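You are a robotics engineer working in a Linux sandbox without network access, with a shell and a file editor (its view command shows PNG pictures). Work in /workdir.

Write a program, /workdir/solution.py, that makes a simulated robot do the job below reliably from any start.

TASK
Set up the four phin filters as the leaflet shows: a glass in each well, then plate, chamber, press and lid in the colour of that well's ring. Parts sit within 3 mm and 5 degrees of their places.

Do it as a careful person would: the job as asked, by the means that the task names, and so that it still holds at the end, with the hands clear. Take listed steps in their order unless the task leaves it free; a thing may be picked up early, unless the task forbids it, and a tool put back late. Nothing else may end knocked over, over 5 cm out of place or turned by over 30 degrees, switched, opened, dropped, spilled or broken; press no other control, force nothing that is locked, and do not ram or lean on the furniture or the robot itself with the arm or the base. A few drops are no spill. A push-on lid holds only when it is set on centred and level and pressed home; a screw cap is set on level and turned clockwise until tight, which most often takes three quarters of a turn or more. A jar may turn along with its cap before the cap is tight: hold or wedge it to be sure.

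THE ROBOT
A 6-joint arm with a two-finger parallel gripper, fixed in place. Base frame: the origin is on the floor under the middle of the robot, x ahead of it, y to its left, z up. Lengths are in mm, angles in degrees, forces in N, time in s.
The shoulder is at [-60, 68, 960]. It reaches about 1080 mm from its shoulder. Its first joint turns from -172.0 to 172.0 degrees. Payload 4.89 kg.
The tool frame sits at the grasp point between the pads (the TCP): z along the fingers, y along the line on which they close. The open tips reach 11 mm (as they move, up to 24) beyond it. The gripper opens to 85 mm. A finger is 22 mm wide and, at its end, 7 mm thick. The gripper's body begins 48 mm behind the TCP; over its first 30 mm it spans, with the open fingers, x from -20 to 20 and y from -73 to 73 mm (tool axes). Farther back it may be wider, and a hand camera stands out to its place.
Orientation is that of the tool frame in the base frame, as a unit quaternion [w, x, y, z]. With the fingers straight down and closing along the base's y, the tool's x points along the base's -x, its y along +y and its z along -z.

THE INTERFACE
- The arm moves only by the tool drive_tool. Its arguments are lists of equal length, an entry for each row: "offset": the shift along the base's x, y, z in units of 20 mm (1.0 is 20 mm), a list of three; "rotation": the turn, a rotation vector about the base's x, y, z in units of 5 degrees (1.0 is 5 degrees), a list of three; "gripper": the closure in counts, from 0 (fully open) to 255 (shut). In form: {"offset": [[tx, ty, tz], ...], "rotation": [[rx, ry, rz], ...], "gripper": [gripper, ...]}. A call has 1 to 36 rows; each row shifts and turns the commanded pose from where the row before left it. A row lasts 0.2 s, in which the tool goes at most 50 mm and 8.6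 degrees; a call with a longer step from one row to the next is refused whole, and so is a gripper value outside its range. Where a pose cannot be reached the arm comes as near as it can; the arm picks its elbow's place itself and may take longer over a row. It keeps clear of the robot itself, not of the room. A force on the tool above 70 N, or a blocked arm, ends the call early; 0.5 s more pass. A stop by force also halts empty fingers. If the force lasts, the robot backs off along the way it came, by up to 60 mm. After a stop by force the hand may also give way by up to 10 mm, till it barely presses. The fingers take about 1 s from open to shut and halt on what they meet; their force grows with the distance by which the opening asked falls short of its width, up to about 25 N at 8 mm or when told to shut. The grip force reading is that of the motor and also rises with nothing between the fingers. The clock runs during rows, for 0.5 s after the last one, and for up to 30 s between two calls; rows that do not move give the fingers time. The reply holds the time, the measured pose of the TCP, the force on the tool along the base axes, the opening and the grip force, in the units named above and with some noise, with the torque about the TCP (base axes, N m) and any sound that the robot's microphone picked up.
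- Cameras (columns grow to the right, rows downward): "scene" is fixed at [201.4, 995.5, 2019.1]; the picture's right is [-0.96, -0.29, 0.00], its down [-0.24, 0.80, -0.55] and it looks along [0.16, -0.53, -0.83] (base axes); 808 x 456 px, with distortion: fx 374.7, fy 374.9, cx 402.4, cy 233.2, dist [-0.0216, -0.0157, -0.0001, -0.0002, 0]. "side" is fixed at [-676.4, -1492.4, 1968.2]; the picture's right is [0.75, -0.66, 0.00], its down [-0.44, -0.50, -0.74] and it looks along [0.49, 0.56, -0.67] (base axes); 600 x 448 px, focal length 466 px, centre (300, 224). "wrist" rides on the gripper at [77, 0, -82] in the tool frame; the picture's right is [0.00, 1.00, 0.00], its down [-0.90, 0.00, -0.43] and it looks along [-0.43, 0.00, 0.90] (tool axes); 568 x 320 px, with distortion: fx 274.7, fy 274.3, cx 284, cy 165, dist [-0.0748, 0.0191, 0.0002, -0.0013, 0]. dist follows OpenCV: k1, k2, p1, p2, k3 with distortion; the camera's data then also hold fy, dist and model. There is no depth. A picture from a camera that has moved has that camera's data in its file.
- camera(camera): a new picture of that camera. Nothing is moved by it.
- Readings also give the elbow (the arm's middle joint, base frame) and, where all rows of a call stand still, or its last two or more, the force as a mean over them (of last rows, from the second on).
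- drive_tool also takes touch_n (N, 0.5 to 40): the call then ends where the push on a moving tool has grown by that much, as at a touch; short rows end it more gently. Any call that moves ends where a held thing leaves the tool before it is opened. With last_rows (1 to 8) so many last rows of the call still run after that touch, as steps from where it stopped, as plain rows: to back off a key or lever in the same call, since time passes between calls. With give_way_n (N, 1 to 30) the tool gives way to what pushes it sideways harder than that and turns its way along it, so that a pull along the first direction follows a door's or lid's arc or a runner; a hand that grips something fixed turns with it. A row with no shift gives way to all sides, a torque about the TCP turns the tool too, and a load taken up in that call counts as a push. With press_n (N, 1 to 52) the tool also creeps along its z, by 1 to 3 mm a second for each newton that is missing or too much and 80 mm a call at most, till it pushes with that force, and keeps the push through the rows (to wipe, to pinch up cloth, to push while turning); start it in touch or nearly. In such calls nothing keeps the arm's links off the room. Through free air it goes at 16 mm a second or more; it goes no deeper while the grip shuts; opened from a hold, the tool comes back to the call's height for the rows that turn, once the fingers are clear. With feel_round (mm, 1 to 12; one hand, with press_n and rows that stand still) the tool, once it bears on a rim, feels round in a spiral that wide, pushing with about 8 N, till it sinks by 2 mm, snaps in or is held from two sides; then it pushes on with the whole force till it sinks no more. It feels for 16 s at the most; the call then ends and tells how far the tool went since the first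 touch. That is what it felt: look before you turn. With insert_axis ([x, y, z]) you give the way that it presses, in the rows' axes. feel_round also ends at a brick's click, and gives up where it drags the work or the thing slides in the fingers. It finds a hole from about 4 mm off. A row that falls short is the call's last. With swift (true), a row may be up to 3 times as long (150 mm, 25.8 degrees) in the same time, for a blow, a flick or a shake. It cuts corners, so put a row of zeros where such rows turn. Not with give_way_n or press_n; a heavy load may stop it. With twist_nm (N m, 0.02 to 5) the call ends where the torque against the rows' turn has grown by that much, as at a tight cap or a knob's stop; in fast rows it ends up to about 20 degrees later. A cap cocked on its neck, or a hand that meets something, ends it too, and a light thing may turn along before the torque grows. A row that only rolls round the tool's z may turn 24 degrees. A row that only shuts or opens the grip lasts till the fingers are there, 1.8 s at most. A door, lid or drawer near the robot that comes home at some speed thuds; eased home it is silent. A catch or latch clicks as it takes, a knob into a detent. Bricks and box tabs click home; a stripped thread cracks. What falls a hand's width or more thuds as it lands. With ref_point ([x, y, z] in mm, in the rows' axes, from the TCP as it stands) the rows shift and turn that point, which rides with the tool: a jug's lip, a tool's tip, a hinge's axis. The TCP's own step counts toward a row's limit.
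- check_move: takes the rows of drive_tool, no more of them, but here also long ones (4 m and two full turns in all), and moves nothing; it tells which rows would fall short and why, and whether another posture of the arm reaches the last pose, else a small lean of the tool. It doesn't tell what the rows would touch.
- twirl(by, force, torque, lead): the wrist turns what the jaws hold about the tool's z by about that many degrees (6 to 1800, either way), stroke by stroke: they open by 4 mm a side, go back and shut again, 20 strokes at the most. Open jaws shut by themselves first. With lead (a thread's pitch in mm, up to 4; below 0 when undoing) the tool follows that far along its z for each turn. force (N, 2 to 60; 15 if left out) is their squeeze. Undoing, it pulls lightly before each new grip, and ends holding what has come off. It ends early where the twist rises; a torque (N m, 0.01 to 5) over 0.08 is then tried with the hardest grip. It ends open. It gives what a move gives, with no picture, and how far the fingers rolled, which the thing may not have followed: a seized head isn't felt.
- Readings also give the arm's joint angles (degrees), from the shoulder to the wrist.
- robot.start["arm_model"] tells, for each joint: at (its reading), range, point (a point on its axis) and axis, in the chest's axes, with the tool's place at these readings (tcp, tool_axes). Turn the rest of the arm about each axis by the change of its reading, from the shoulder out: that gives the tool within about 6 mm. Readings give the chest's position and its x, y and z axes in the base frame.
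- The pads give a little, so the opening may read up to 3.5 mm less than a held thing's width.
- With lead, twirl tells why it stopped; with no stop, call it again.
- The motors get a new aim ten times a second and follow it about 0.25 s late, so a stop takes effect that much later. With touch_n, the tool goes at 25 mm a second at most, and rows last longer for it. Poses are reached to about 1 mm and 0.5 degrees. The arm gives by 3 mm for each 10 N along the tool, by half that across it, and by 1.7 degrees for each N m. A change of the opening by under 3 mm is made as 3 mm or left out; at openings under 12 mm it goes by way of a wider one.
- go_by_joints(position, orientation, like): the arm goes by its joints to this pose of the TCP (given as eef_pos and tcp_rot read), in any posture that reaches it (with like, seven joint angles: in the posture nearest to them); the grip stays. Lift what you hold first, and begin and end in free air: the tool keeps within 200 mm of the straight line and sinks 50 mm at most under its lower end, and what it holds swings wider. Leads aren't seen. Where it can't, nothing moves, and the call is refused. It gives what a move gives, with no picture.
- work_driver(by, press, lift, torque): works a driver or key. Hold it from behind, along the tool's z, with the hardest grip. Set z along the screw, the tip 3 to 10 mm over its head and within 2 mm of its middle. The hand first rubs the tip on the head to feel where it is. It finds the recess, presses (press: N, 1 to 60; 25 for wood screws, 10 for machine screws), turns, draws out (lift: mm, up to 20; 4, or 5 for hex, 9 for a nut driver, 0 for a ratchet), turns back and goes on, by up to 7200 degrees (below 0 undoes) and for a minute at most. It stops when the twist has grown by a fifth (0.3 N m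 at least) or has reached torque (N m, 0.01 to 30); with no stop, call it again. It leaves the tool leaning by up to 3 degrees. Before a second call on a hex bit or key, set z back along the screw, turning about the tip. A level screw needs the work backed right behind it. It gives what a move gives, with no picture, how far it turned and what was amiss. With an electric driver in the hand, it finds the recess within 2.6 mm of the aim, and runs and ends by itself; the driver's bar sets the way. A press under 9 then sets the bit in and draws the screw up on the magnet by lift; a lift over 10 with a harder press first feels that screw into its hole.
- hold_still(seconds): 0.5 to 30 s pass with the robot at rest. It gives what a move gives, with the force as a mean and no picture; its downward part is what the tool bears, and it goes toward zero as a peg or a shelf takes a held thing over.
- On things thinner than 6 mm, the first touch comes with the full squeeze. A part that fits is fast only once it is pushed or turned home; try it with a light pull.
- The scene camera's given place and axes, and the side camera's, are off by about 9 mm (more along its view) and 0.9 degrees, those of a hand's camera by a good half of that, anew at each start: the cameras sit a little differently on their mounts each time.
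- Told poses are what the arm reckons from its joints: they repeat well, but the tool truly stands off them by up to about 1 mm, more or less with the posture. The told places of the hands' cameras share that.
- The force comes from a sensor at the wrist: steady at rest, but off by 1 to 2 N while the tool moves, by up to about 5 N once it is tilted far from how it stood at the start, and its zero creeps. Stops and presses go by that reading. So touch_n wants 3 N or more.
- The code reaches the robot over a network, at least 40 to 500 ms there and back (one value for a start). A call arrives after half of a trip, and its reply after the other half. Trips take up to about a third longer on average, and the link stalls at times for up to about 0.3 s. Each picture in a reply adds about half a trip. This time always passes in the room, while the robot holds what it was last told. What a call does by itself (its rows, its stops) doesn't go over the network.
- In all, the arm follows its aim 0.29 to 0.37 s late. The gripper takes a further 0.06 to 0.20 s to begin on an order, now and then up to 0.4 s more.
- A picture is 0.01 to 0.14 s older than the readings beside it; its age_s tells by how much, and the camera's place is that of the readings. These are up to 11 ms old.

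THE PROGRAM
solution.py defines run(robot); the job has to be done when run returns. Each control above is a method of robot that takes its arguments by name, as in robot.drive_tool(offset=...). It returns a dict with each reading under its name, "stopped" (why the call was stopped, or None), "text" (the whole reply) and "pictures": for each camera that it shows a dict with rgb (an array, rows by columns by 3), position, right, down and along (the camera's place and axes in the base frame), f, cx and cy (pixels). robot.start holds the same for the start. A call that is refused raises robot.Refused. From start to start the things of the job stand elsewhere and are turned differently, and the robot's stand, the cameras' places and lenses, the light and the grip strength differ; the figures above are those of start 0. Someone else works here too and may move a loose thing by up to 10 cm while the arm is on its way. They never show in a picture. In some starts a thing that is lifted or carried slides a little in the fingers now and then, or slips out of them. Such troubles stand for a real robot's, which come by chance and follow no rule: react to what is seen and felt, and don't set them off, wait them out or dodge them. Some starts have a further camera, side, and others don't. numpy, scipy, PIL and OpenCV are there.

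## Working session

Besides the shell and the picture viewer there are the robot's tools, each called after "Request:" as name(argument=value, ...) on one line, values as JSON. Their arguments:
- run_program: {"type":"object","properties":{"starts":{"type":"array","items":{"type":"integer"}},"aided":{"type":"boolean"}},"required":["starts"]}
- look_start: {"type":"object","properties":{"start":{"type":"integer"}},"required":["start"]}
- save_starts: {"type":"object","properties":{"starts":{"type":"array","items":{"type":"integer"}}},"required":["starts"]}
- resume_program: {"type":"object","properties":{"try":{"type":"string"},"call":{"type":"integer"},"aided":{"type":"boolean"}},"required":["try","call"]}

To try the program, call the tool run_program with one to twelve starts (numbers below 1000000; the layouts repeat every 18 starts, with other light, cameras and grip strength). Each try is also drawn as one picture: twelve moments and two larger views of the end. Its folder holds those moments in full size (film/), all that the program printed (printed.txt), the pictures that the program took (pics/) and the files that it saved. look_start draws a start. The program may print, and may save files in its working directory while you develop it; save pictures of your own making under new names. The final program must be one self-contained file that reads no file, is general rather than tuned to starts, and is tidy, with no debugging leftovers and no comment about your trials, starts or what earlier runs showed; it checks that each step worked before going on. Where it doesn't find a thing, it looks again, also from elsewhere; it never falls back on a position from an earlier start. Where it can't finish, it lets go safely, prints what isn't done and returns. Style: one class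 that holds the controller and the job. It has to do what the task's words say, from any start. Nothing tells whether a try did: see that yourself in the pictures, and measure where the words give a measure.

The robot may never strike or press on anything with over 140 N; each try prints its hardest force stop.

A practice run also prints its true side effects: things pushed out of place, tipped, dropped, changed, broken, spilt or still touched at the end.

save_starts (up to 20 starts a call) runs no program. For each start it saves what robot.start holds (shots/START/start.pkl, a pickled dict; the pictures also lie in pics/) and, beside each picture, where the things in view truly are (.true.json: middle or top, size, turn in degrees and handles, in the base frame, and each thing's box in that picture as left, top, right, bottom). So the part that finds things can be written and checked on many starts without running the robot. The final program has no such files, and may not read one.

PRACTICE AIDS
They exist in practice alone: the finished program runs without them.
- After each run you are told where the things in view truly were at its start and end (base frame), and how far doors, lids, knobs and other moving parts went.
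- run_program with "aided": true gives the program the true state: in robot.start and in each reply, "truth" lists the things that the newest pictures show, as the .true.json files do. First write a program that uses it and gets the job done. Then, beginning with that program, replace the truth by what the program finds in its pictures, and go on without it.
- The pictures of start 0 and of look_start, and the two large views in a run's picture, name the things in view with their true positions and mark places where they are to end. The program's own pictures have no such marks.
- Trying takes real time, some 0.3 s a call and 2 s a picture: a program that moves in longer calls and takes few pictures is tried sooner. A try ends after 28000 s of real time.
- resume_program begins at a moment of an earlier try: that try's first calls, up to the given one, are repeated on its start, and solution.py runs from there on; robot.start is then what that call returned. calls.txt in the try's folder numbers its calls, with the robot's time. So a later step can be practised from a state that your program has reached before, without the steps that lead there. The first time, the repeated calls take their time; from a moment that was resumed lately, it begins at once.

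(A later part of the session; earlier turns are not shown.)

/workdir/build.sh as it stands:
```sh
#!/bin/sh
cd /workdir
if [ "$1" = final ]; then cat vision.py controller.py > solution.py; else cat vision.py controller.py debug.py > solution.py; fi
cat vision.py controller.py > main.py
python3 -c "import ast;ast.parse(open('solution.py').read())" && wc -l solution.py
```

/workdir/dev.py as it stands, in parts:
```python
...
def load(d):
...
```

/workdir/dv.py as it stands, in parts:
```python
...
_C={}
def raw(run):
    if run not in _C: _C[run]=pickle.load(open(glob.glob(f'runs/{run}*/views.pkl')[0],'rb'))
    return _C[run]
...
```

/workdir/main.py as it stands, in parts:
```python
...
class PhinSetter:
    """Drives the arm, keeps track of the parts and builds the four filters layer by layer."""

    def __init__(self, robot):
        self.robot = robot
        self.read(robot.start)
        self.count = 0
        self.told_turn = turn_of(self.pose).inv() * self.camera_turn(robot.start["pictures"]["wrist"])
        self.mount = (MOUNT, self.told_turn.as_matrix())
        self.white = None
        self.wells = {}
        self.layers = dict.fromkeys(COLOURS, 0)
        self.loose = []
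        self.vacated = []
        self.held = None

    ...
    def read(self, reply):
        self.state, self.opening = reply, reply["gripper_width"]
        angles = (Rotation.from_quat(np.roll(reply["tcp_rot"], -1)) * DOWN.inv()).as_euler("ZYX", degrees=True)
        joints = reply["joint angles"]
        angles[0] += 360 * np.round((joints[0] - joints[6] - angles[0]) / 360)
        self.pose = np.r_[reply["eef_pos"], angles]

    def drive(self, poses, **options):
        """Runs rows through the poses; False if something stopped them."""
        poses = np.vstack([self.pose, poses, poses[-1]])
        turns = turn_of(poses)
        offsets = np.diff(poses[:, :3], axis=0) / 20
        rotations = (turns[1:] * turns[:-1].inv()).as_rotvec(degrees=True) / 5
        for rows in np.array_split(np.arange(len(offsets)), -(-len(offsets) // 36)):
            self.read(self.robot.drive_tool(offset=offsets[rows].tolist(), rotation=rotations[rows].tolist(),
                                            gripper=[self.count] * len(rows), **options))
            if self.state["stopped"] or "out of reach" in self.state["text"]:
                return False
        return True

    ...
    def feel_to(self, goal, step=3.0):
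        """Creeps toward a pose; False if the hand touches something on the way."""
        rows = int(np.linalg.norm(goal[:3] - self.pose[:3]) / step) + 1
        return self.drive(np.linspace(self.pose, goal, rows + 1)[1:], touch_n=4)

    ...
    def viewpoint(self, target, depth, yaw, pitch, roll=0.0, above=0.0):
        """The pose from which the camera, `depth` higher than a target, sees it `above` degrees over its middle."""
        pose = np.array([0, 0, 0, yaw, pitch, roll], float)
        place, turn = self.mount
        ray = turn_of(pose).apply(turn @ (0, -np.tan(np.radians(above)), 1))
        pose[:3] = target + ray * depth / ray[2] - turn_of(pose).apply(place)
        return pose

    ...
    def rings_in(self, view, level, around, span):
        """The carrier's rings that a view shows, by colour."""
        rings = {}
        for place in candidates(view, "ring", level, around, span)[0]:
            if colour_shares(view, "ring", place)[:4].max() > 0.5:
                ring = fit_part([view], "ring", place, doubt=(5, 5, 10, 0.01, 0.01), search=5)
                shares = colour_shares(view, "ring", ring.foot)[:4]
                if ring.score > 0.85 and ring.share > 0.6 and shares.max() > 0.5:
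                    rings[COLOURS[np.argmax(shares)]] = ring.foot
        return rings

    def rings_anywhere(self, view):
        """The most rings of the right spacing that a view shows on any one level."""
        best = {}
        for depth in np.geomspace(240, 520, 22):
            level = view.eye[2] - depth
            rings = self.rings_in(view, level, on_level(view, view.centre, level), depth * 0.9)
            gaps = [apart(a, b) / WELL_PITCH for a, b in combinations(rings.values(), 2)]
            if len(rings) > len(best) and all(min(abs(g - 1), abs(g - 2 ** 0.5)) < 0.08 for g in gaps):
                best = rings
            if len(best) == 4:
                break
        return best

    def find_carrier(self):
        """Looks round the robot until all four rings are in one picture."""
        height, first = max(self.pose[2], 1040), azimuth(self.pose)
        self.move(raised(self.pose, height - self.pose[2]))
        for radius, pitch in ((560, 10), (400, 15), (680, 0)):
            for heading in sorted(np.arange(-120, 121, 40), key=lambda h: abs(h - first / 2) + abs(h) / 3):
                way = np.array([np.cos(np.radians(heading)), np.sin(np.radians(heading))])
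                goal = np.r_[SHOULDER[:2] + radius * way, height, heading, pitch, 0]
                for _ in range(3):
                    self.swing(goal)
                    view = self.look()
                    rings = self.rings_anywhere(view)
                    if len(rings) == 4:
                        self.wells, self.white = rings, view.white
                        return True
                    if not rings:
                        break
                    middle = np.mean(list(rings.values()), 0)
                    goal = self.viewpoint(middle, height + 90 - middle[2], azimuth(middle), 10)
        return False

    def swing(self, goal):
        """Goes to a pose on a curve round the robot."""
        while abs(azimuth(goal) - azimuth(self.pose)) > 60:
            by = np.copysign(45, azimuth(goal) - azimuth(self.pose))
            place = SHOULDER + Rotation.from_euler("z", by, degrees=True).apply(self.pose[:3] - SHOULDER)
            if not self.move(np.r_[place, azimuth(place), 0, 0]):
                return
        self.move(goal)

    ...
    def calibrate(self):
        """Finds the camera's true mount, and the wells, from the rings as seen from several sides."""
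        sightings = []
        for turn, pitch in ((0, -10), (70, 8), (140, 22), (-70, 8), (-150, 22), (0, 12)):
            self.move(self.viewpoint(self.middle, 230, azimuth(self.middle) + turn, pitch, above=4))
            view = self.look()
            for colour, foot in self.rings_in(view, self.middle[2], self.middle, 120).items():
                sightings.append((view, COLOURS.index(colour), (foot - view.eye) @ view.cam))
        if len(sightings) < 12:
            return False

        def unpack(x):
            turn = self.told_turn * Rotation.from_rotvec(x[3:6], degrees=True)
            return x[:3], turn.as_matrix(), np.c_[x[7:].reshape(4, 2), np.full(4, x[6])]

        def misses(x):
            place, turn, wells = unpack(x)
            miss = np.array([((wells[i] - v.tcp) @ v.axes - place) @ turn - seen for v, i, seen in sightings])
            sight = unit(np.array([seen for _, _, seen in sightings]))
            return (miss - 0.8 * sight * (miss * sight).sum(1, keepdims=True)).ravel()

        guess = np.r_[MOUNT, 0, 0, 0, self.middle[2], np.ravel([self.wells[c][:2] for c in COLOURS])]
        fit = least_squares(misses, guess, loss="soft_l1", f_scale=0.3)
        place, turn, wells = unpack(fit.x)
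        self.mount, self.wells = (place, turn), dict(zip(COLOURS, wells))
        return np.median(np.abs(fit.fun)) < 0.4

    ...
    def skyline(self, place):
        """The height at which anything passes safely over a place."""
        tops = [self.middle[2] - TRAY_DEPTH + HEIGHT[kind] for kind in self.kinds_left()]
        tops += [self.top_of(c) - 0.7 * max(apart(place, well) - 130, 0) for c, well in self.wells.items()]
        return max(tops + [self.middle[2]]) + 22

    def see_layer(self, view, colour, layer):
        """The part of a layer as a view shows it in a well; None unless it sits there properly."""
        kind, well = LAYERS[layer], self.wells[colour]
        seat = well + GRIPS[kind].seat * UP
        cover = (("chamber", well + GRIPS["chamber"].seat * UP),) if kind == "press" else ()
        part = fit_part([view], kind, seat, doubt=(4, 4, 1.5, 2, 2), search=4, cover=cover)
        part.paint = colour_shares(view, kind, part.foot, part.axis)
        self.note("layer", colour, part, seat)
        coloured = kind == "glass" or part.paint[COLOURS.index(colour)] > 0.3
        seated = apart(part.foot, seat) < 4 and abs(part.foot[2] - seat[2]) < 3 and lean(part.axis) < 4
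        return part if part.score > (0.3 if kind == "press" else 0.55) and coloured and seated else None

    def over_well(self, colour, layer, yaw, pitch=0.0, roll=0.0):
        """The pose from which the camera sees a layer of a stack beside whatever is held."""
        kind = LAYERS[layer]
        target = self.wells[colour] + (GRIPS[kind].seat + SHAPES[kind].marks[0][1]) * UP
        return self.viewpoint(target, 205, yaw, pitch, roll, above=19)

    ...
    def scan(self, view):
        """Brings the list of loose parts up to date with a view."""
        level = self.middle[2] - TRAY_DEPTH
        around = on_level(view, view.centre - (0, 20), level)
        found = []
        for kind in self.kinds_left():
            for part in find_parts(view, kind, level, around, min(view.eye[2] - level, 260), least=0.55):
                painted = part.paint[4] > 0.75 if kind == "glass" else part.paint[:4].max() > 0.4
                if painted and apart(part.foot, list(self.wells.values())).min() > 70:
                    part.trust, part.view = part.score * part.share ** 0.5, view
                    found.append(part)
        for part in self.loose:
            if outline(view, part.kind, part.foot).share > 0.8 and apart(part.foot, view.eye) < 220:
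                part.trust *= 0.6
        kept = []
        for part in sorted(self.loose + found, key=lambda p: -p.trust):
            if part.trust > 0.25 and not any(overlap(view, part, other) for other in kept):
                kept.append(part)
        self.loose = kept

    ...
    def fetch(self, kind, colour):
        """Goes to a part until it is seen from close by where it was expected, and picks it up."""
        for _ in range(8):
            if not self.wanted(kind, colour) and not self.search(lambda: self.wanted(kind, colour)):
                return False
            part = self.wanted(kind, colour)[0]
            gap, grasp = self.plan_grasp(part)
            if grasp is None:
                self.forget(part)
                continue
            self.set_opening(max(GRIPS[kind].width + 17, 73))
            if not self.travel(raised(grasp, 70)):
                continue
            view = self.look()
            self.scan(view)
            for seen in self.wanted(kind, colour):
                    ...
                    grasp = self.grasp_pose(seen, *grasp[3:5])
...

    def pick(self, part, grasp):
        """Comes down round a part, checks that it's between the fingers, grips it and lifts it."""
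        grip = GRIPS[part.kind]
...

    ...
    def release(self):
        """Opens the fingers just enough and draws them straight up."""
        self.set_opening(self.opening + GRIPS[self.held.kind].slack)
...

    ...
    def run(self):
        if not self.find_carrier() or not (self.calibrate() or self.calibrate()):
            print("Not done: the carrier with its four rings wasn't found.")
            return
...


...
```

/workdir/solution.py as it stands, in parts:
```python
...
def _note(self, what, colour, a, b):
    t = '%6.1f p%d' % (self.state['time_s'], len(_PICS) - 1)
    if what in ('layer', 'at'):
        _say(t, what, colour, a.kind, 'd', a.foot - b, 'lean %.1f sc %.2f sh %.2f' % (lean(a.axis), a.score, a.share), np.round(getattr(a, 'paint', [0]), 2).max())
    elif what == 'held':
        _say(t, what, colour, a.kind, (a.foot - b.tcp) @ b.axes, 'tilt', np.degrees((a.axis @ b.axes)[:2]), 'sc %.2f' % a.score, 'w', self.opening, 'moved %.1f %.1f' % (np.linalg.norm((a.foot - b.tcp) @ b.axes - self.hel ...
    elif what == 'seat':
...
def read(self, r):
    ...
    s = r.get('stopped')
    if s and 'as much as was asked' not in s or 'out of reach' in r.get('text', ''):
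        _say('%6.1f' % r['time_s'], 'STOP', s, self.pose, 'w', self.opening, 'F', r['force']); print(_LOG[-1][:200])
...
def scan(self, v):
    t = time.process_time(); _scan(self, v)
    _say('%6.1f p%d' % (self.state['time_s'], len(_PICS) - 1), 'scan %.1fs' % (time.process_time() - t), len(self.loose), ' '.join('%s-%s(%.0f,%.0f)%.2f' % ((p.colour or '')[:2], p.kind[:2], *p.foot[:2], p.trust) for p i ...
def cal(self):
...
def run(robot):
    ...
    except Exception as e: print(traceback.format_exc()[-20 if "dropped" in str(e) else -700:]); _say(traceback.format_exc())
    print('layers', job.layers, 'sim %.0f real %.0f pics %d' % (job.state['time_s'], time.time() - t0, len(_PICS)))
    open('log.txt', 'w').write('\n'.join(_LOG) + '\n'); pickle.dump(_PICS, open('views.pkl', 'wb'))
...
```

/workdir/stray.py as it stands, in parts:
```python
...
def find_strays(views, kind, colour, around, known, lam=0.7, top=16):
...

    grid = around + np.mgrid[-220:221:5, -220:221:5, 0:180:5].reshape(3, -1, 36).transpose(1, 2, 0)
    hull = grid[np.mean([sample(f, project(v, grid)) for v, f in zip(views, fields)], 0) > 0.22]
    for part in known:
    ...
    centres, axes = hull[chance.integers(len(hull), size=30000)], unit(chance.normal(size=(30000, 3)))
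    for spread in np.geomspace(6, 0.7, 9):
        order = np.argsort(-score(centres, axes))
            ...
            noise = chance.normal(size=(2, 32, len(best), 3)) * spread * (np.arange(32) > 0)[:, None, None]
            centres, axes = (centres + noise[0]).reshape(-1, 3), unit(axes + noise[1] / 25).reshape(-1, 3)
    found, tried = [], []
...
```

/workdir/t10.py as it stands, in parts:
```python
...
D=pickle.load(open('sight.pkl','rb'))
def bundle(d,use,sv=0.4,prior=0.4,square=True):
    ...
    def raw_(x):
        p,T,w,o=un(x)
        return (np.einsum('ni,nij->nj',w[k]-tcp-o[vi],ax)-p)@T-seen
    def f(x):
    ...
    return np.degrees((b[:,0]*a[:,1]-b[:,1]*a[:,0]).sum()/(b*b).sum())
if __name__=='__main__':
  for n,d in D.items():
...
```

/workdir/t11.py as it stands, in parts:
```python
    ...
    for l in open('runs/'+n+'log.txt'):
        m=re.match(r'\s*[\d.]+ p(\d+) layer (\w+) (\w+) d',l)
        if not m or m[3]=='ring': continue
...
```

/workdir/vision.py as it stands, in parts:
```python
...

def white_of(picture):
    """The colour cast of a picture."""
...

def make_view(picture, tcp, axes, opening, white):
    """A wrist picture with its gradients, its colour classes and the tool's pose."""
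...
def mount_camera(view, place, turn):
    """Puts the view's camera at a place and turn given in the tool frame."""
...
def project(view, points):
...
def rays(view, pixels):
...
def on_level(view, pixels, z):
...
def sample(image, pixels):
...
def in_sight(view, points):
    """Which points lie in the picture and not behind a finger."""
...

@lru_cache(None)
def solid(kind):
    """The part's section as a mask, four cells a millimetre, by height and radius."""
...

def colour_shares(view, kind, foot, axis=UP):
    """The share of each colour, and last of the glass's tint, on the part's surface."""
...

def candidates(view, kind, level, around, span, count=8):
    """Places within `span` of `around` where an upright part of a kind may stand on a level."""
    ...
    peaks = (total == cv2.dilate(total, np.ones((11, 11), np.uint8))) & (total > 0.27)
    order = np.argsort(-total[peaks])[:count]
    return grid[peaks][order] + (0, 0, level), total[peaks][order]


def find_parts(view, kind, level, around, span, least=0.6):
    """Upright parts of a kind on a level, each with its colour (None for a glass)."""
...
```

View /workdir/v/m.png

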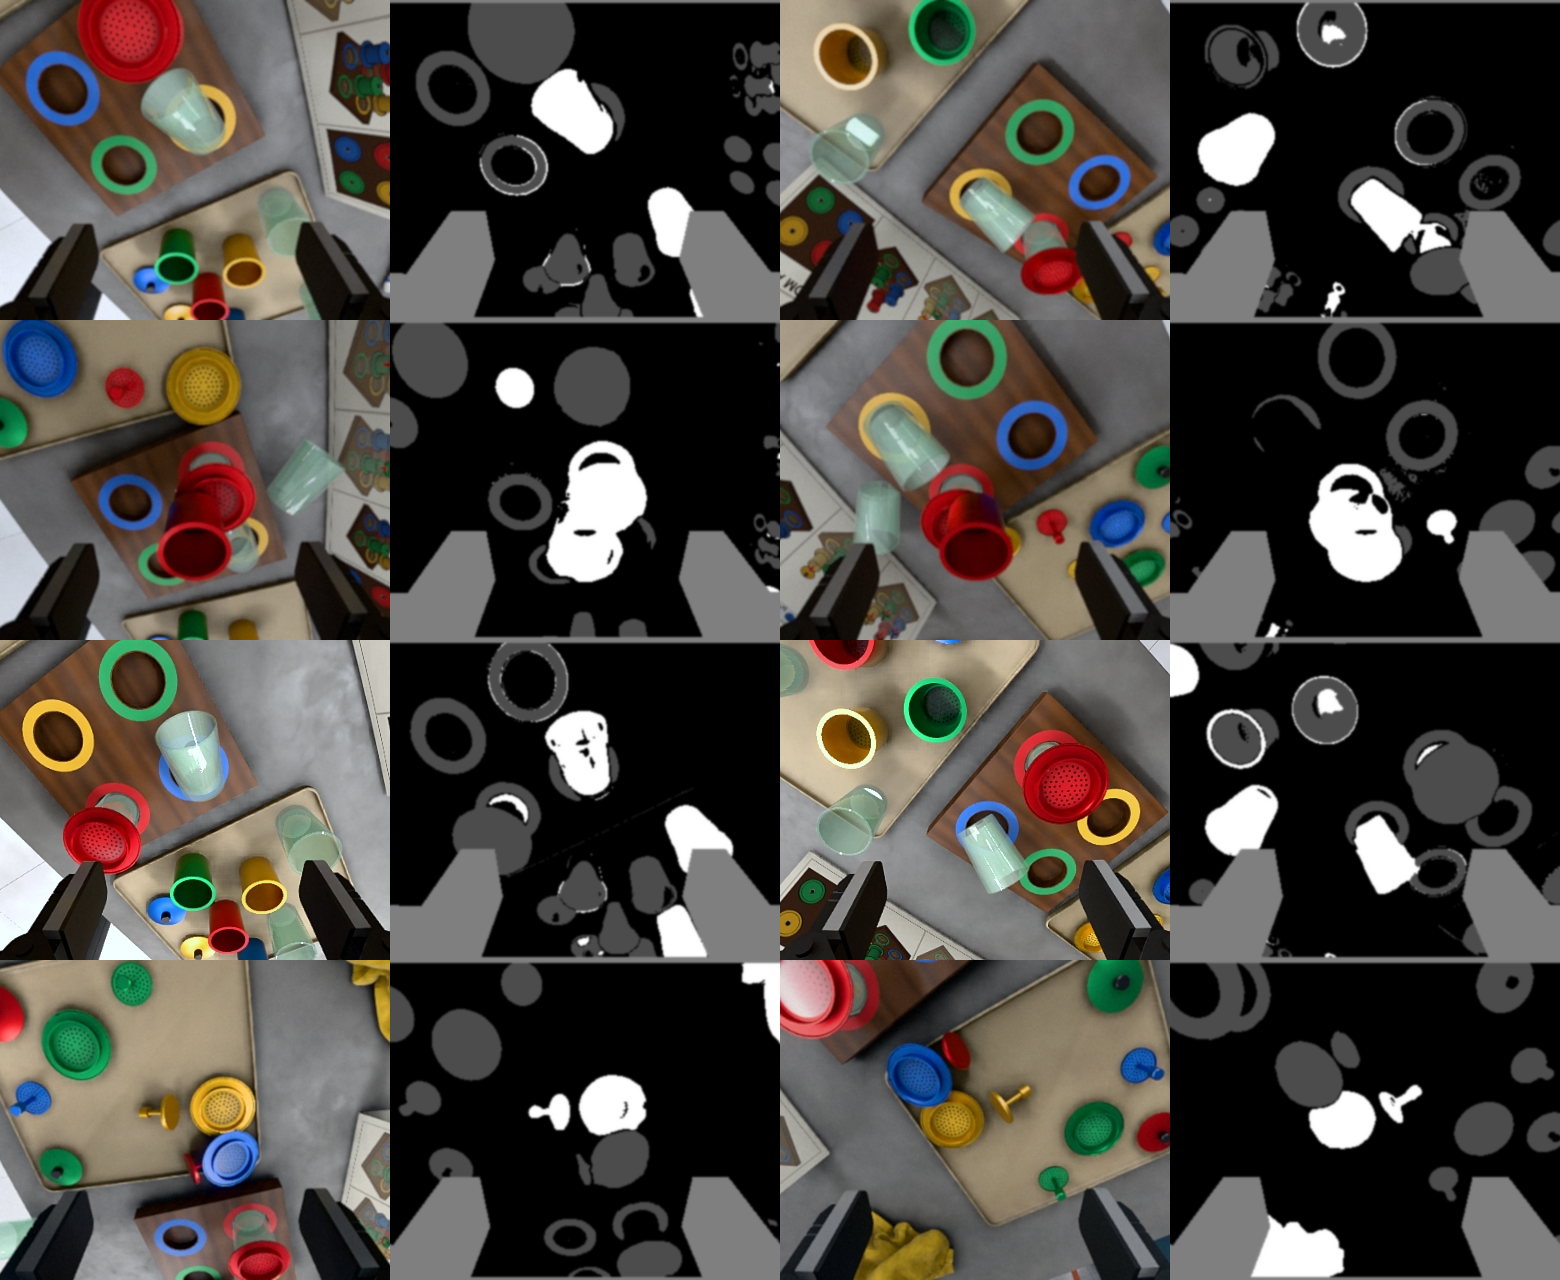

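```bash
cd /workdir && sed -i 's/, 0) > 0.22\]/, 0) > 0.3]/; s/np.geomspace(6, 0.7, 9)/np.geomspace(5, 0.7, 12)/; s#noise\[1\] / 25#noise[1] / 18#' stray.py && (python3 t18.py "range(0,27)" > o1.txt &  python3 t18.py "range(27,54)" > o2.txt; wait); cat o1.txt o2.txt | sed 's/ #0//g' | cut -c1-100 | awk '$1==1||$1==7||$1==14||$1==19||$1==22||$1==49||$1==38||$1==10||$1==46||$4<0.6||$7!~/^e[0-3]\//'
```

```text
1 glass 11s 0.74 0.43 t1 e1/1
7 press 9s 0.33 0.44 t6 e65/-104 | 0.32 0.45 t31 e85/-79
9 glass 10s 0.75 0.54 t1 e88/1 | 0.65 0.85 t49 e1/0
10 glass 9s 0.79 0.71 t1 e1/1 | 0.65 0.83 t48 e1/-1
14 press 12s 0.29 0.56 t99 e93/-23 | 0.29 0.52 t123 e117/1 | 0.27 0.55 t69 e73/-53
19 glass 11s 0.62 0.70 t1 e2/1 | 0.60 0.32 t58 e2/-3
22 chamber 13s 0.25 0.54 t112 e98/112 | 0.26 0.47 t130 e41/130 | 0.25 0.41 t146 e14/146
23 plate 14s 0.58 0.55 t68 e1/0
37 glass 12s 0.79 0.52 t1 e89/1 | 0.67 0.71 t86 e1/-1
38 glass 11s 0.77 0.64 t0 e60/-86 | 0.60 0.72 t88 e1/1 | 0.59 0.59 t86 e1/0
46 glass 11s 0.72 0.71 t1 e1/1 | 0.65 0.72 t3 e1/1 | 0.65 0.64 t1 e2/1
49 chamber 13s 0.56 0.37 t89 e1/1
```

```bash
cd /workdir && python3 - <<'E'
s=open('vision.py').read()
head='''"""Sets up four phin filters: a glass in each well, then plate, chamber, press and lid in its ring's colour.

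All is measured with the wrist camera, by fitting the parts' outlines to the edges in its pictures.
Lengths are in mm and angles in degrees.
"""
from collections import Counter, namedtuple
from functools import lru_cache
from itertools import combinations, product
from types import SimpleNamespace as Record

import cv2
import numpy as np
from scipy.optimize import least_squares
from scipy.spatial.transform import Rotation

UP = np.array([0.0, 0.0, 1.0])
COLOURS = ("red", "gold", "green", "blue")
ORDER = ("glass", "plate", "chamber", "press", "lid")
LAYERS = ("ring",) + ORDER

# Every part is a solid of revolution; points are (radius, height over its foot).
#   section: its cut outline              edges: circles that show as edges
#   walls: cones whose outlines show      marks: the edges by which it is searched for when upright
#   paint: where its colour is read       body: circles round its coloured bulk, the first at its waist
Shape = namedtuple("Shape", "section edges walls marks paint body", defaults=((),) * 6)
SHAPES = {
    "ring": Shape(
        edges=((38.2, 0), (26.3, 0)), marks=((38.2, 0), (26.3, 0)), paint=((30, 0), (35, 0))),
    "glass": Shape(
        edges=((28.4, 75), (25.6, 75)), walls=(((24.6, 4), (28.1, 72)),),
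        marks=((28.2, 75), (25.6, 75)), paint=((27, 75), (20, 75)),
        body=((26.7, 44), (28, 75), (24.4, 0))),
    "tipped glass": Shape(
        section=((0, 0), (24.4, 0), (28.4, 75), (26, 75), (22.5, 5), (0, 5)),
        edges=((28.4, 75), (24.3, 0)), walls=(((24.6, 4), (28.1, 72)),)),
    "plate": Shape(
        section=((0, 0), (23.5, 0), (23.5, 7), (38.2, 7), (38.2, 9.3), (27.8, 9.3), (27.8, 18),
                 (26.2, 18), (26.2, 9), (0, 9)),
        edges=((38.2, 9.3), (27.8, 18), (26.1, 17.3), (22, 9.3), (23.5, 0)),
        marks=((38.2, 9.3), (26.6, 17)), paint=((34, 9.3), (26.8, 18), (23, 9)),
        body=((38, 8), (27.8, 18), (23.5, 0))),
    "chamber": Shape(
        section=((0, 0), (24, 0), (25.3, 53), (28, 53), (28, 54), (23.6, 54), (22.7, 3), (0, 3)),
        edges=((28, 54), (23.6, 54), (24, 0)), walls=(((24.1, 3), (25.3, 50)),),
        marks=((28, 54), (23.6, 54)), paint=((25.8, 54), (20, 54)),
        body=((24.7, 28), (28, 54), (24, 0))),
    "press": Shape(
        section=((0, 0), (20.6, 0), (21.1, 3), (2.85, 3), (2.85, 30), (6.45, 30), (6.45, 40), (5.55, 42), (0, 42)),
        edges=((21.1, 3), (5.55, 41.9), (6.45, 30.1), (20.6, 0)),
        walls=(((2.85, 7), (2.85, 29)), ((6.45, 31), (6.45, 40))),
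        marks=((21.1, 3), (21.1, 3), (5.55, 41.9)), paint=((19, 3), (3, 42), (3, 30)),
        body=((21, 1.5), (2, 18), (6, 31), (6, 41))),
    "lid": Shape(
        section=((0, 0), (21.5, 0), (21.5, 5), (29.3, 5), (29.3, 6.2), (18, 10), (6.5, 12), (6.9, 21.9),
                 (4, 23.5), (0, 24)),
        edges=((29.3, 6.2), (6.9, 21.9), (6.5, 12), (21.5, 0)), walls=(((6.6, 13), (6.9, 21)),),
        marks=((29.3, 6.2), (29.3, 6.2), (6.9, 21.9)), paint=((26, 7.5), (19, 10)),
        body=((29.3, 5.5), (18, 10), (21.5, 0))),
}
HEIGHT = {kind: max(z for _, z in SHAPES[kind].edges + SHAPES[kind].section) for kind in LAYERS}
RADIUS = {kind: max(r for r, _ in SHAPES[kind].edges) for kind in LAYERS}
WAIST = {kind: SHAPES[kind].body[0][1] for kind in ORDER}

# How a part is gripped and where it goes.
#   width: between the pads               tip: height of the finger tips over its foot
#   slack: opening added to let it go     girth: between the pads when it has toppled and is held by its waist
#   entry, seat: height of its foot over the rings as it enters what is below, and when it is home
Grip = namedtuple("Grip", "width tip slack girth entry seat", defaults=(0,) * 6)
GRIPS = {
    "ring": Grip(),
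    "glass": Grip(56.2, 43, 7, 54.5, 0, -13.7),
    "plate": Grip(56.1, 11, 7, 75.5, 61.3, 54.2),
    "chamber": Grip(51.6, 32, 7, 50, 72.2, 63.3),
    "press": Grip(12.9, 34.5, 3.4, 41.5, 117.3, 66.3),
    "lid": Grip(13.6, 14, 7, 58, 117.3, 111.2),
}

WELL_PITCH = 104.2
CARRIER_SIDE = 210.0
TRAY_DEPTH, TABLE_DEPTH = 22.0, 26.0  # under the rings
LEAFLET_GAP = 160.0  # the hand keeps off a leaflet that leans back from this far behind the carrier's middle
TRIES = 5  # for each part

SHOULDER = np.array([60.0, 0.0, 960.0])
WRIST_RADIUS = 62.0
PITCH_RANGE = (-42.0, 58.0)  # in which the hand can set a part down
DOWN = Rotation.from_quat([0, 1, 0, 0])
MOUNT = np.array([77.0, 0.0, -81.5])
HAND_BOXES = np.array([((-22, -73, -80), (22, 73, -48)), ((-48, -73, -250), (48, 73, -78)),
                       ((20, -50, -120), (105, 50, -62))], float)


# ---------- geometry
# A pose of the tool is (x, y, z, yaw, pitch, roll); with no turns the fingers point down.

def unit(v):
    return v / np.maximum(np.linalg.norm(v, axis=-1, keepdims=True), 1e-9)


def apart(a, b):
    """The level distance between two places."""
    return np.linalg.norm(np.asarray(a)[..., :2] - np.asarray(b)[..., :2], axis=-1)


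def lean(axis):
    return np.degrees(np.arccos(np.clip(axis[2], -1, 1)))


def azimuth(place):
    return np.degrees(np.arctan2(place[1] - SHOULDER[1], place[0] - SHOULDER[0]))


def frame_of(axis):
    """A rotation matrix whose z is the given axis."""
    x = unit(np.cross([0, 1, 0], axis) if abs(axis[1]) < 0.9 else np.cross(axis, UP))
    return np.c_[x, np.cross(axis, x), axis]


def circle(radius, height, count):
    a = np.linspace(0, 2 * np.pi, count, endpoint=False)
    return np.c_[radius * np.cos(a), radius * np.sin(a), np.full(count, float(height))]


def points_on(part):
    shape = SHAPES[part.kind]
    return part.foot + np.vstack([circle(r, z, 24) for r, z in shape.edges + shape.body]) @ frame_of(part.axis).T


def middle_of(part):
    return part.foot + part.axis * HEIGHT[part.kind] / 2


def toppled(part):
    return lean(part.axis) > 35


def turn_of(pose):
    return Rotation.from_euler("ZYX", np.asarray(pose)[..., 3:], degrees=True) * DOWN


def shifted(pose, by):
    return np.r_[pose[:3] + by, pose[3:]]


def backed(pose, distance):
    """The pose drawn back along the fingers."""
    return shifted(pose, -distance * turn_of(pose).apply(UP))


def eased(start, goal, step=30.0):
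    """Poses along a straight way that begins and ends slowly. The short last step makes the arm arrive exactly."""
    length = max(np.linalg.norm(goal[:3] - start[:3]), np.linalg.norm(goal[3:] - start[3:]) * step / 7.5)
    marks = [0.0]
    while length - marks[-1] > 4.5:
        marks.append(marks[-1] + min(step, 6 + marks[-1], max(0.6 * (length - marks[-1]), 2)))
    return start + np.r_[np.array(marks[1:]) / max(length, 1), 1][:, None] * (goal - start)


def wrist_joints(pose):
    """The middles of the wrist's three joints, from the hand back to the forearm, and the arm's heading."""
    along = turn_of(pose).apply(UP)
    last = pose[:3] - 242.1 * along
    heading = np.radians(azimuth(last)) - np.arcsin(134 / max(apart(last, SHOULDER), 134))
    side = np.array([-np.sin(heading), np.cos(heading), 0])
    second = last - 100 * unit(np.cross(along, side))
    return np.array([last, second, second - 134 * side]), np.degrees(heading)


def spare_reach(pose):
    """How much farther the arm could stretch at a pose, fold up, and turn its last joint."""
    joints, heading = wrist_joints(pose)
    return (809 - np.linalg.norm(joints[2] - SHOULDER), apart(joints[0], SHOULDER) - 280,
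            164 - abs(heading - pose[3]))


def within_reach(pose):
    """The pose, drawn toward the shoulder or away from it as far as the arm asks."""
    pose = np.array(pose, float)
    for _ in range(6):
        stretch, fold, _ = np.minimum(spare_reach(pose), 0)
        pose[:2] += unit(pose[:2] - SHOULDER[:2]) * (stretch - fold)
    return pose


def tip_reach(opening):
    """How far the finger tips stand beyond the TCP at an opening."""
    return np.interp(opening, (12, 18, 45, 55, 65, 85), (24.3, 24.2, 21.7, 19.9, 17.8, 11.1))


def finger_boxes(opening):
    """Boxes (lowest corner, highest corner) round the fingers, in the tool frame."""
    half, tip = opening / 2, tip_reach(opening)
    boxes = []
    for low, high in (((-12, half, tip - 40), (12, half + 12, tip)),
                      ((-18, half + 2, -60), (18, half + 32, tip - 38))):
        boxes += [(low, high), ((low[0], -high[1], low[2]), (high[0], -low[1], high[2]))]
    return np.array(boxes, float)


def clearance(pose, opening, points):
    """The gap between the hand or wrist and the nearest of some points."""
    local = turn_of(pose).inv().apply(points - pose[:3])[:, None]
    boxes = np.vstack([finger_boxes(opening), HAND_BOXES])
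    outside = np.maximum(np.maximum(boxes[:, 0] - local, local - boxes[:, 1]), 0)
    wrist = np.linalg.norm(points[:, None] - wrist_joints(pose)[0], axis=2).min() - WRIST_RADIUS
    return min(np.linalg.norm(outside, axis=2).min(), wrist)


def hang(pose, opening, held=None):
    """How far the hand, the wrist and a held part reach down under the TCP."""
    down = turn_of(pose).inv().apply(-UP)
    hand = (np.vstack([finger_boxes(opening), HAND_BOXES]) * down).max(1).sum(1).max()
    wrist = pose[2] - wrist_joints(pose)[0][:, 2].min() + WRIST_RADIUS
    return max(hand, wrist, (points_on(held) @ down).max() if held else 0)


# ---------- pictures

'''
body=s[s.index('def white_of('):]
body=body.replace('''def colour_shares(view, kind, foot, axis=UP):''','''def colour_shares(view, kind, foot, axis=UP):''')
body=body.replace('''@lru_cache(None)
def solid(kind):''','''# ---------- fitting parts to pictures

@lru_cache(None)
def solid(kind):''')
body=body.replace('''def candidates(view, kind, level, around, span, count=8):''','''# ---------- finding parts

def candidates(view, kind, level, around, span, count=8):''')
body=body.replace('''    order = np.argsort(-total[peaks])[:count]
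    return grid[peaks][order] + (0, 0, level), total[peaks][order]
''','''    return grid[peaks][np.argsort(-total[peaks])[:count]] + (0, 0, level)
''')
body=body[:body.index('def find_parts(')]+'''def find_upright(view, kind, level, around, span):
    """Upright parts of a kind on a level, each with its colour (None for a glass)."""
    found = []
    for place in candidates(view, kind, level, around, span):
        shares = colour_shares(view, kind, place)
        if shares[4] > 0.75 if kind == "glass" else shares[:4].max() > 0.4:
            part = fit_part([view], kind, place, doubt=(5, 5, 1, 0.01, 0.01))
            part.colour = None if kind == "glass" else COLOURS[np.argmax(shares[:4])]
            if part.score > 0.55 and part.share > 0.5:
                found.append(part)
    return found


def colour_field(view, colour):
    """For each pixel, how much it speaks for a part of a colour (-0.5 to 0.5); 0 on the fingers."""
    own = view.pale if colour is None else view.classes[..., COLOURS.index(colour)]
    pixels = np.stack(np.meshgrid(*map(np.arange, own.shape[::-1])), -1)
    free = in_sight(view, view.eye + 250 * rays(view, pixels))
    return cv2.GaussianBlur((np.maximum(own, 0.3 * view.classes.max(2)) - 0.5) * free, (0, 0), 1.0)


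def silhouette_scores(views, fields, kind, waists, axes):
    """For many poses of a part, how well it fills a patch of its colour in each view."""
    model = np.vstack([circle(r, z - WAIST[kind], 6 + int(r / 2)) for r, z in SHAPES[kind].body])
    across = unit(np.cross(axes, (0.6, 0.64, 0.48)))
    points = waists[:, None] + model @ np.stack([across, np.cross(axes, across), axes], 1)
    ways, total = circle(1, 0, 14)[:, :2], 0
    for view, field in zip(views, fields):
        pixels = project(view, points)
        border = np.take_along_axis(pixels, (pixels @ ways.T).argmax(1)[..., None], 1)
        contrast = sample(field, border - 2 * ways) - sample(field, border + 2 * ways)
        total = total + sample(field, pixels).mean(1) + 0.7 * contrast.mean(1)
    return total


def rough_poses(views, kind, colour, around, known):
    """Likely (waist, axis) pairs for a part near a place, where none of the known parts explains its colour."""
    fields, chance = [colour_field(v, colour) for v in views], np.random.default_rng(0)
    grid = around + np.mgrid[-220:221:5, -220:221:5, 0:180:5].reshape(3, -1, 36).transpose(1, 2, 0)
    hull = grid[np.mean([sample(f, project(v, grid)) for v, f in zip(views, fields)], 0) > 0.3]
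    for part in known:
        if part.colour == colour:
            x, y, z = ((hull - part.foot) @ frame_of(part.axis)).T
            hull = hull[(np.hypot(x, y) > RADIUS[part.kind]) | (z < -15) | (z > HEIGHT[part.kind] + 3)]
    if not len(hull):
        return []
    waists, axes = hull[chance.integers(len(hull), size=1000)], unit(chance.normal(size=(1000, 3)))
    for spread in np.geomspace(6, 0.7, 12):
        noise = chance.normal(size=(2, 32, len(axes), 3)) * spread * (np.arange(32) > 0)[:, None, None]
        waists, axes = (waists + noise[0]).reshape(-1, 3), unit(axes + noise[1] / 16).reshape(-1, 3)
        order = np.argsort(-silhouette_scores(views, fields, kind, waists, axes))
        _, best_in_cell = np.unique(np.floor(np.c_[waists / 24, axes / 0.7][order]), axis=0, return_index=True)
        kept = order[np.sort(best_in_cell)[:150]]
        waists, axes = waists[kept], axes[kept]
    poses = []
    for waist, axis in zip(waists, axes):
        if all(np.linalg.norm(waist - w) + 30 * np.linalg.norm(axis - a) > 12 for w, a in poses):
            poses.append((waist, axis))
    return poses[:20]


def find_strays(views, kind, colour, around, known):
    """Parts of a kind in any attitude near a place on the trays' level, the best fit first."""
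    doubt, found = (5, 5, 5, 10, 10), []
    fits = [fit_part(views, kind, waist - WAIST[kind] * way * axis, way * axis, doubt, 2.5)
            for waist, axis in rough_poses(views, kind, colour, around, known) for way in (1, -1)]
    fits = [fit_part(views, kind, p.foot, p.axis, doubt, 5) for p in sorted(fits, key=lambda p: -p.score)[:14]]
    for part in sorted(fits, key=lambda p: -p.score):
        others = found + [p for p in known if p.kind == kind]
        new = all(np.linalg.norm(middle_of(part) - middle_of(p)) > RADIUS[kind] for p in others)
        if new and points_on(part)[:, 2].min() > around[2] - 9:
            part.colour = colour
            found.append(part)
    return found


def overlap(view, part, other):
    """Whether two findings are of one thing: they stand in one place, or share a colour and a line of sight."""
    rim = project(view, part.foot + SHAPES[part.kind].marks[0][1] * UP)
    behind = on_level(view, rim, other.foot[2] + SHAPES[other.kind].marks[0][1])
    in_line = part.view is view and part.colour == other.colour and apart(behind, other.foot) < 30
    return in_line or np.linalg.norm(part.foot - other.foot) < 32
'''
open('vision_v1.py','w').write(s)
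open('vision.py','w').write(head+body)
E
cat > controller.py <<'E'


class PhinSetter:
    """Drives the arm, keeps track of the parts and builds the four filters layer by layer.

    A step that goes wrong raises RuntimeError; `build` then looks at what is there and tries again.
    """

    def __init__(self, robot):
        self.robot = robot
        self.read(robot.start)
        self.count = 0
        self.told_turn = turn_of(self.pose).inv() * self.camera_turn(robot.start["pictures"]["wrist"])
        self.mount = (MOUNT, self.told_turn.as_matrix())
        self.white = None
        self.wells = {}
        self.leaflet = None
        self.layers = dict.fromkeys(COLOURS, 0)
        self.loose = []
        self.held = None
        self.vacated = []
        self.last_place = None
        self.grasps = []
        self.tries = Counter()
        self.trouble = None

    @staticmethod
    def require(condition, trouble):
        if not condition:
            raise RuntimeError(trouble)

    def attempt(self, step, *arguments):
        """Runs a step; False if it went wrong."""
        try:
            step(*arguments)
        except (RuntimeError, self.robot.Refused) as trouble:
            self.trouble = trouble
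            return False
        return True

    # ----- the arm

    def read(self, reply):
        self.state, self.opening = reply, reply["gripper_width"]
        angles = (Rotation.from_quat(np.roll(reply["tcp_rot"], -1)) * DOWN.inv()).as_euler("ZYX", degrees=True)
        joints = reply["joint angles"]
        angles[0] += 360 * np.round((joints[0] - joints[6] - angles[0]) / 360)
        self.pose = np.r_[reply["eef_pos"], angles]

    def drive(self, poses, **options):
        """Runs rows through the poses; False if something stopped them. Raises if a held part is lost."""
        poses = np.vstack([self.pose, poses, poses[-1]])
        turns = turn_of(poses)
        offsets = np.diff(poses[:, :3], axis=0) / 20
        rotations = (turns[1:] * turns[:-1].inv()).as_rotvec(degrees=True) / 5
        for rows in np.array_split(np.arange(len(offsets)), -(-len(offsets) // 36)):
            self.read(self.robot.drive_tool(offset=offsets[rows].tolist(), rotation=rotations[rows].tolist(),
                                            gripper=[self.count] * len(rows), **options))
            stopped = self.state["stopped"] or ""
            halted = stopped or "out of reach" in self.state["text"]
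            if self.held and "left the tool" in stopped:
                self.set_opening(0)
            if self.held and self.opening < self.held.width - 8:
                self.held, self.last_place = None, self.pose[:3]
                raise RuntimeError("the part slipped out of the fingers")
            if halted:
                return False
        return True

    def move(self, goal, step=30.0):
        return self.drive([within_reach(p) for p in eased(self.pose, goal, step)])

    def feel_to(self, goal, step=4.5):
        """Creeps toward a pose; False if the hand touches something on the way."""
        rows = int(max(np.linalg.norm(goal[:3] - self.pose[:3]), np.linalg.norm(goal[3:] - self.pose[3:])) / step) + 1
        return self.drive(np.linspace(self.pose, goal, rows + 1)[1:], touch_n=4)

    def travel(self, goal):
        """Goes to a pose, or to above it, without coming near anything that stands on the table."""
        way = np.vstack([self.pose, [within_reach(p) for p in eased(self.pose, goal)]])
        safe = np.array([self.skyline(p) + hang(p, self.opening, self.held) for p in way])
        rows = np.arange(len(way))
        way[:, 2] = np.maximum(way[:, 2], (safe - 25 * abs(rows[:, None] - rows)).max(1))
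        return self.drive([within_reach(p) for p in (*eased(self.pose, way[0]), *way[1:])])

    def approach(self, goal):
        """Travels to above a pose and feels its way down to it."""
        self.require(self.travel(goal), "the arm didn't get to its place")
        self.require(self.feel_to(goal), "something was in the way")

    def rise(self):
        """Goes straight up, clear even of parts that lie on one another."""
        self.move(shifted(self.pose, max(self.tray + 230 - self.pose[2], 0) * UP))

    def set_opening(self, width):
        self.count = int(np.clip(round(3 * (85.2 - width)), 0, 255))
        self.read(self.robot.drive_tool(offset=[[0, 0, 0]], rotation=[[0, 0, 0]], gripper=[self.count]))

    # ----- the camera

    @staticmethod
    def camera_turn(picture):
        return Rotation.from_matrix(np.c_[picture["right"], picture["down"], picture["along"]])

    def look(self):
        picture = self.robot.camera(camera="wrist")["pictures"]["wrist"]
        white = white_of(picture) if self.white is None else self.white
        axes = (self.camera_turn(picture) * self.told_turn.inv()).as_matrix()
        view = make_view(picture, self.pose[:3], axes, self.opening, white)
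        view.white = white
        return mount_camera(view, *self.mount)

    def look_from(self, pose):
        self.travel(pose)
        return self.look()

    def viewpoint(self, target, depth, yaw, pitch, roll=0.0, above=0.0):
        """The pose from which the camera, `depth` higher than a target, sees it `above` degrees over its middle."""
        pose = np.array([0, 0, 0, yaw, pitch, roll], float)
        place, turn = self.mount
        ray = turn_of(pose).apply(turn @ (0, -np.tan(np.radians(above)), 1))
        return shifted(pose, target + ray * depth / ray[2] - turn_of(pose).apply(place))

    # ----- the carrier

    @property
    def middle(self):
        return np.mean(list(self.wells.values()), 0)

    @property
    def tray(self):
        return self.middle[2] - TRAY_DEPTH

    @staticmethod
    def rings_in(view, level, around, span):
        """The carrier's rings that a view shows, by colour."""
        rings = {}
        for place in candidates(view, "ring", level, around, span):
            if colour_shares(view, "ring", place)[:4].max() > 0.5:
                ring = fit_part([view], "ring", place, doubt=(5, 5, 10, 0.01, 0.01), search=5)
                shares = colour_shares(view, "ring", ring.foot)[:4]
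                if ring.score > 0.85 and ring.share > 0.6 and shares.max() > 0.5:
                    rings[COLOURS[np.argmax(shares)]] = ring.foot
        return rings

    def rings_anywhere(self, view):
        """The most rings of the right spacing that a view shows on any one level."""
        best = {}
        for depth in np.geomspace(240, 520, 22):
            level = view.eye[2] - depth
            rings = self.rings_in(view, level, on_level(view, view.centre, level), depth * 0.9)
            gaps = [apart(a, b) / WELL_PITCH for a, b in combinations(rings.values(), 2)]
            if len(rings) > len(best) and all(min(abs(g - 1), abs(g - 2 ** 0.5)) < 0.08 for g in gaps):
                best = rings
            if len(best) == 4:
                break
        return best

    def swing(self, goal):
        """Goes to a pose on a curve round the robot."""
        while abs(azimuth(goal) - azimuth(self.pose)) > 60:
            by = np.copysign(45, azimuth(goal) - azimuth(self.pose))
            place = SHOULDER + Rotation.from_euler("z", by, degrees=True).apply(self.pose[:3] - SHOULDER)
            if not self.move(np.r_[place, azimuth(place), 0, 0]):
                return
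        self.move(goal)

    def find_carrier(self):
        """Looks round the robot until all four rings are in one picture."""
        height, first = max(self.pose[2], 1040), azimuth(self.pose)
        self.move(shifted(self.pose, (height - self.pose[2]) * UP))
        for radius, pitch in ((560, 10), (400, 15), (680, 0)):
            for heading in sorted(np.arange(-120, 121, 40), key=lambda h: abs(h - first / 2) + abs(h) / 3):
                way = np.array([np.cos(np.radians(heading)), np.sin(np.radians(heading))])
                goal = np.r_[SHOULDER[:2] + radius * way, height, heading, pitch, 0]
                for _ in range(3):
                    self.swing(goal)
                    view = self.look()
                    rings = self.rings_anywhere(view)
                    if len(rings) == 4:
                        self.wells, self.white = rings, view.white
                        self.leaflet = self.middle + (LEAFLET_GAP, 0, -TABLE_DEPTH)
                        return
                    if not rings:
                        break
                    middle = np.mean(list(rings.values()), 0)
                    goal = self.viewpoint(middle, height + 90 - middle[2], azimuth(middle), 10)
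        raise RuntimeError("the carrier with its four rings wasn't found")

    def calibrate(self):
        """Finds the camera's true mount, and the wells, from the rings as seen from several sides."""
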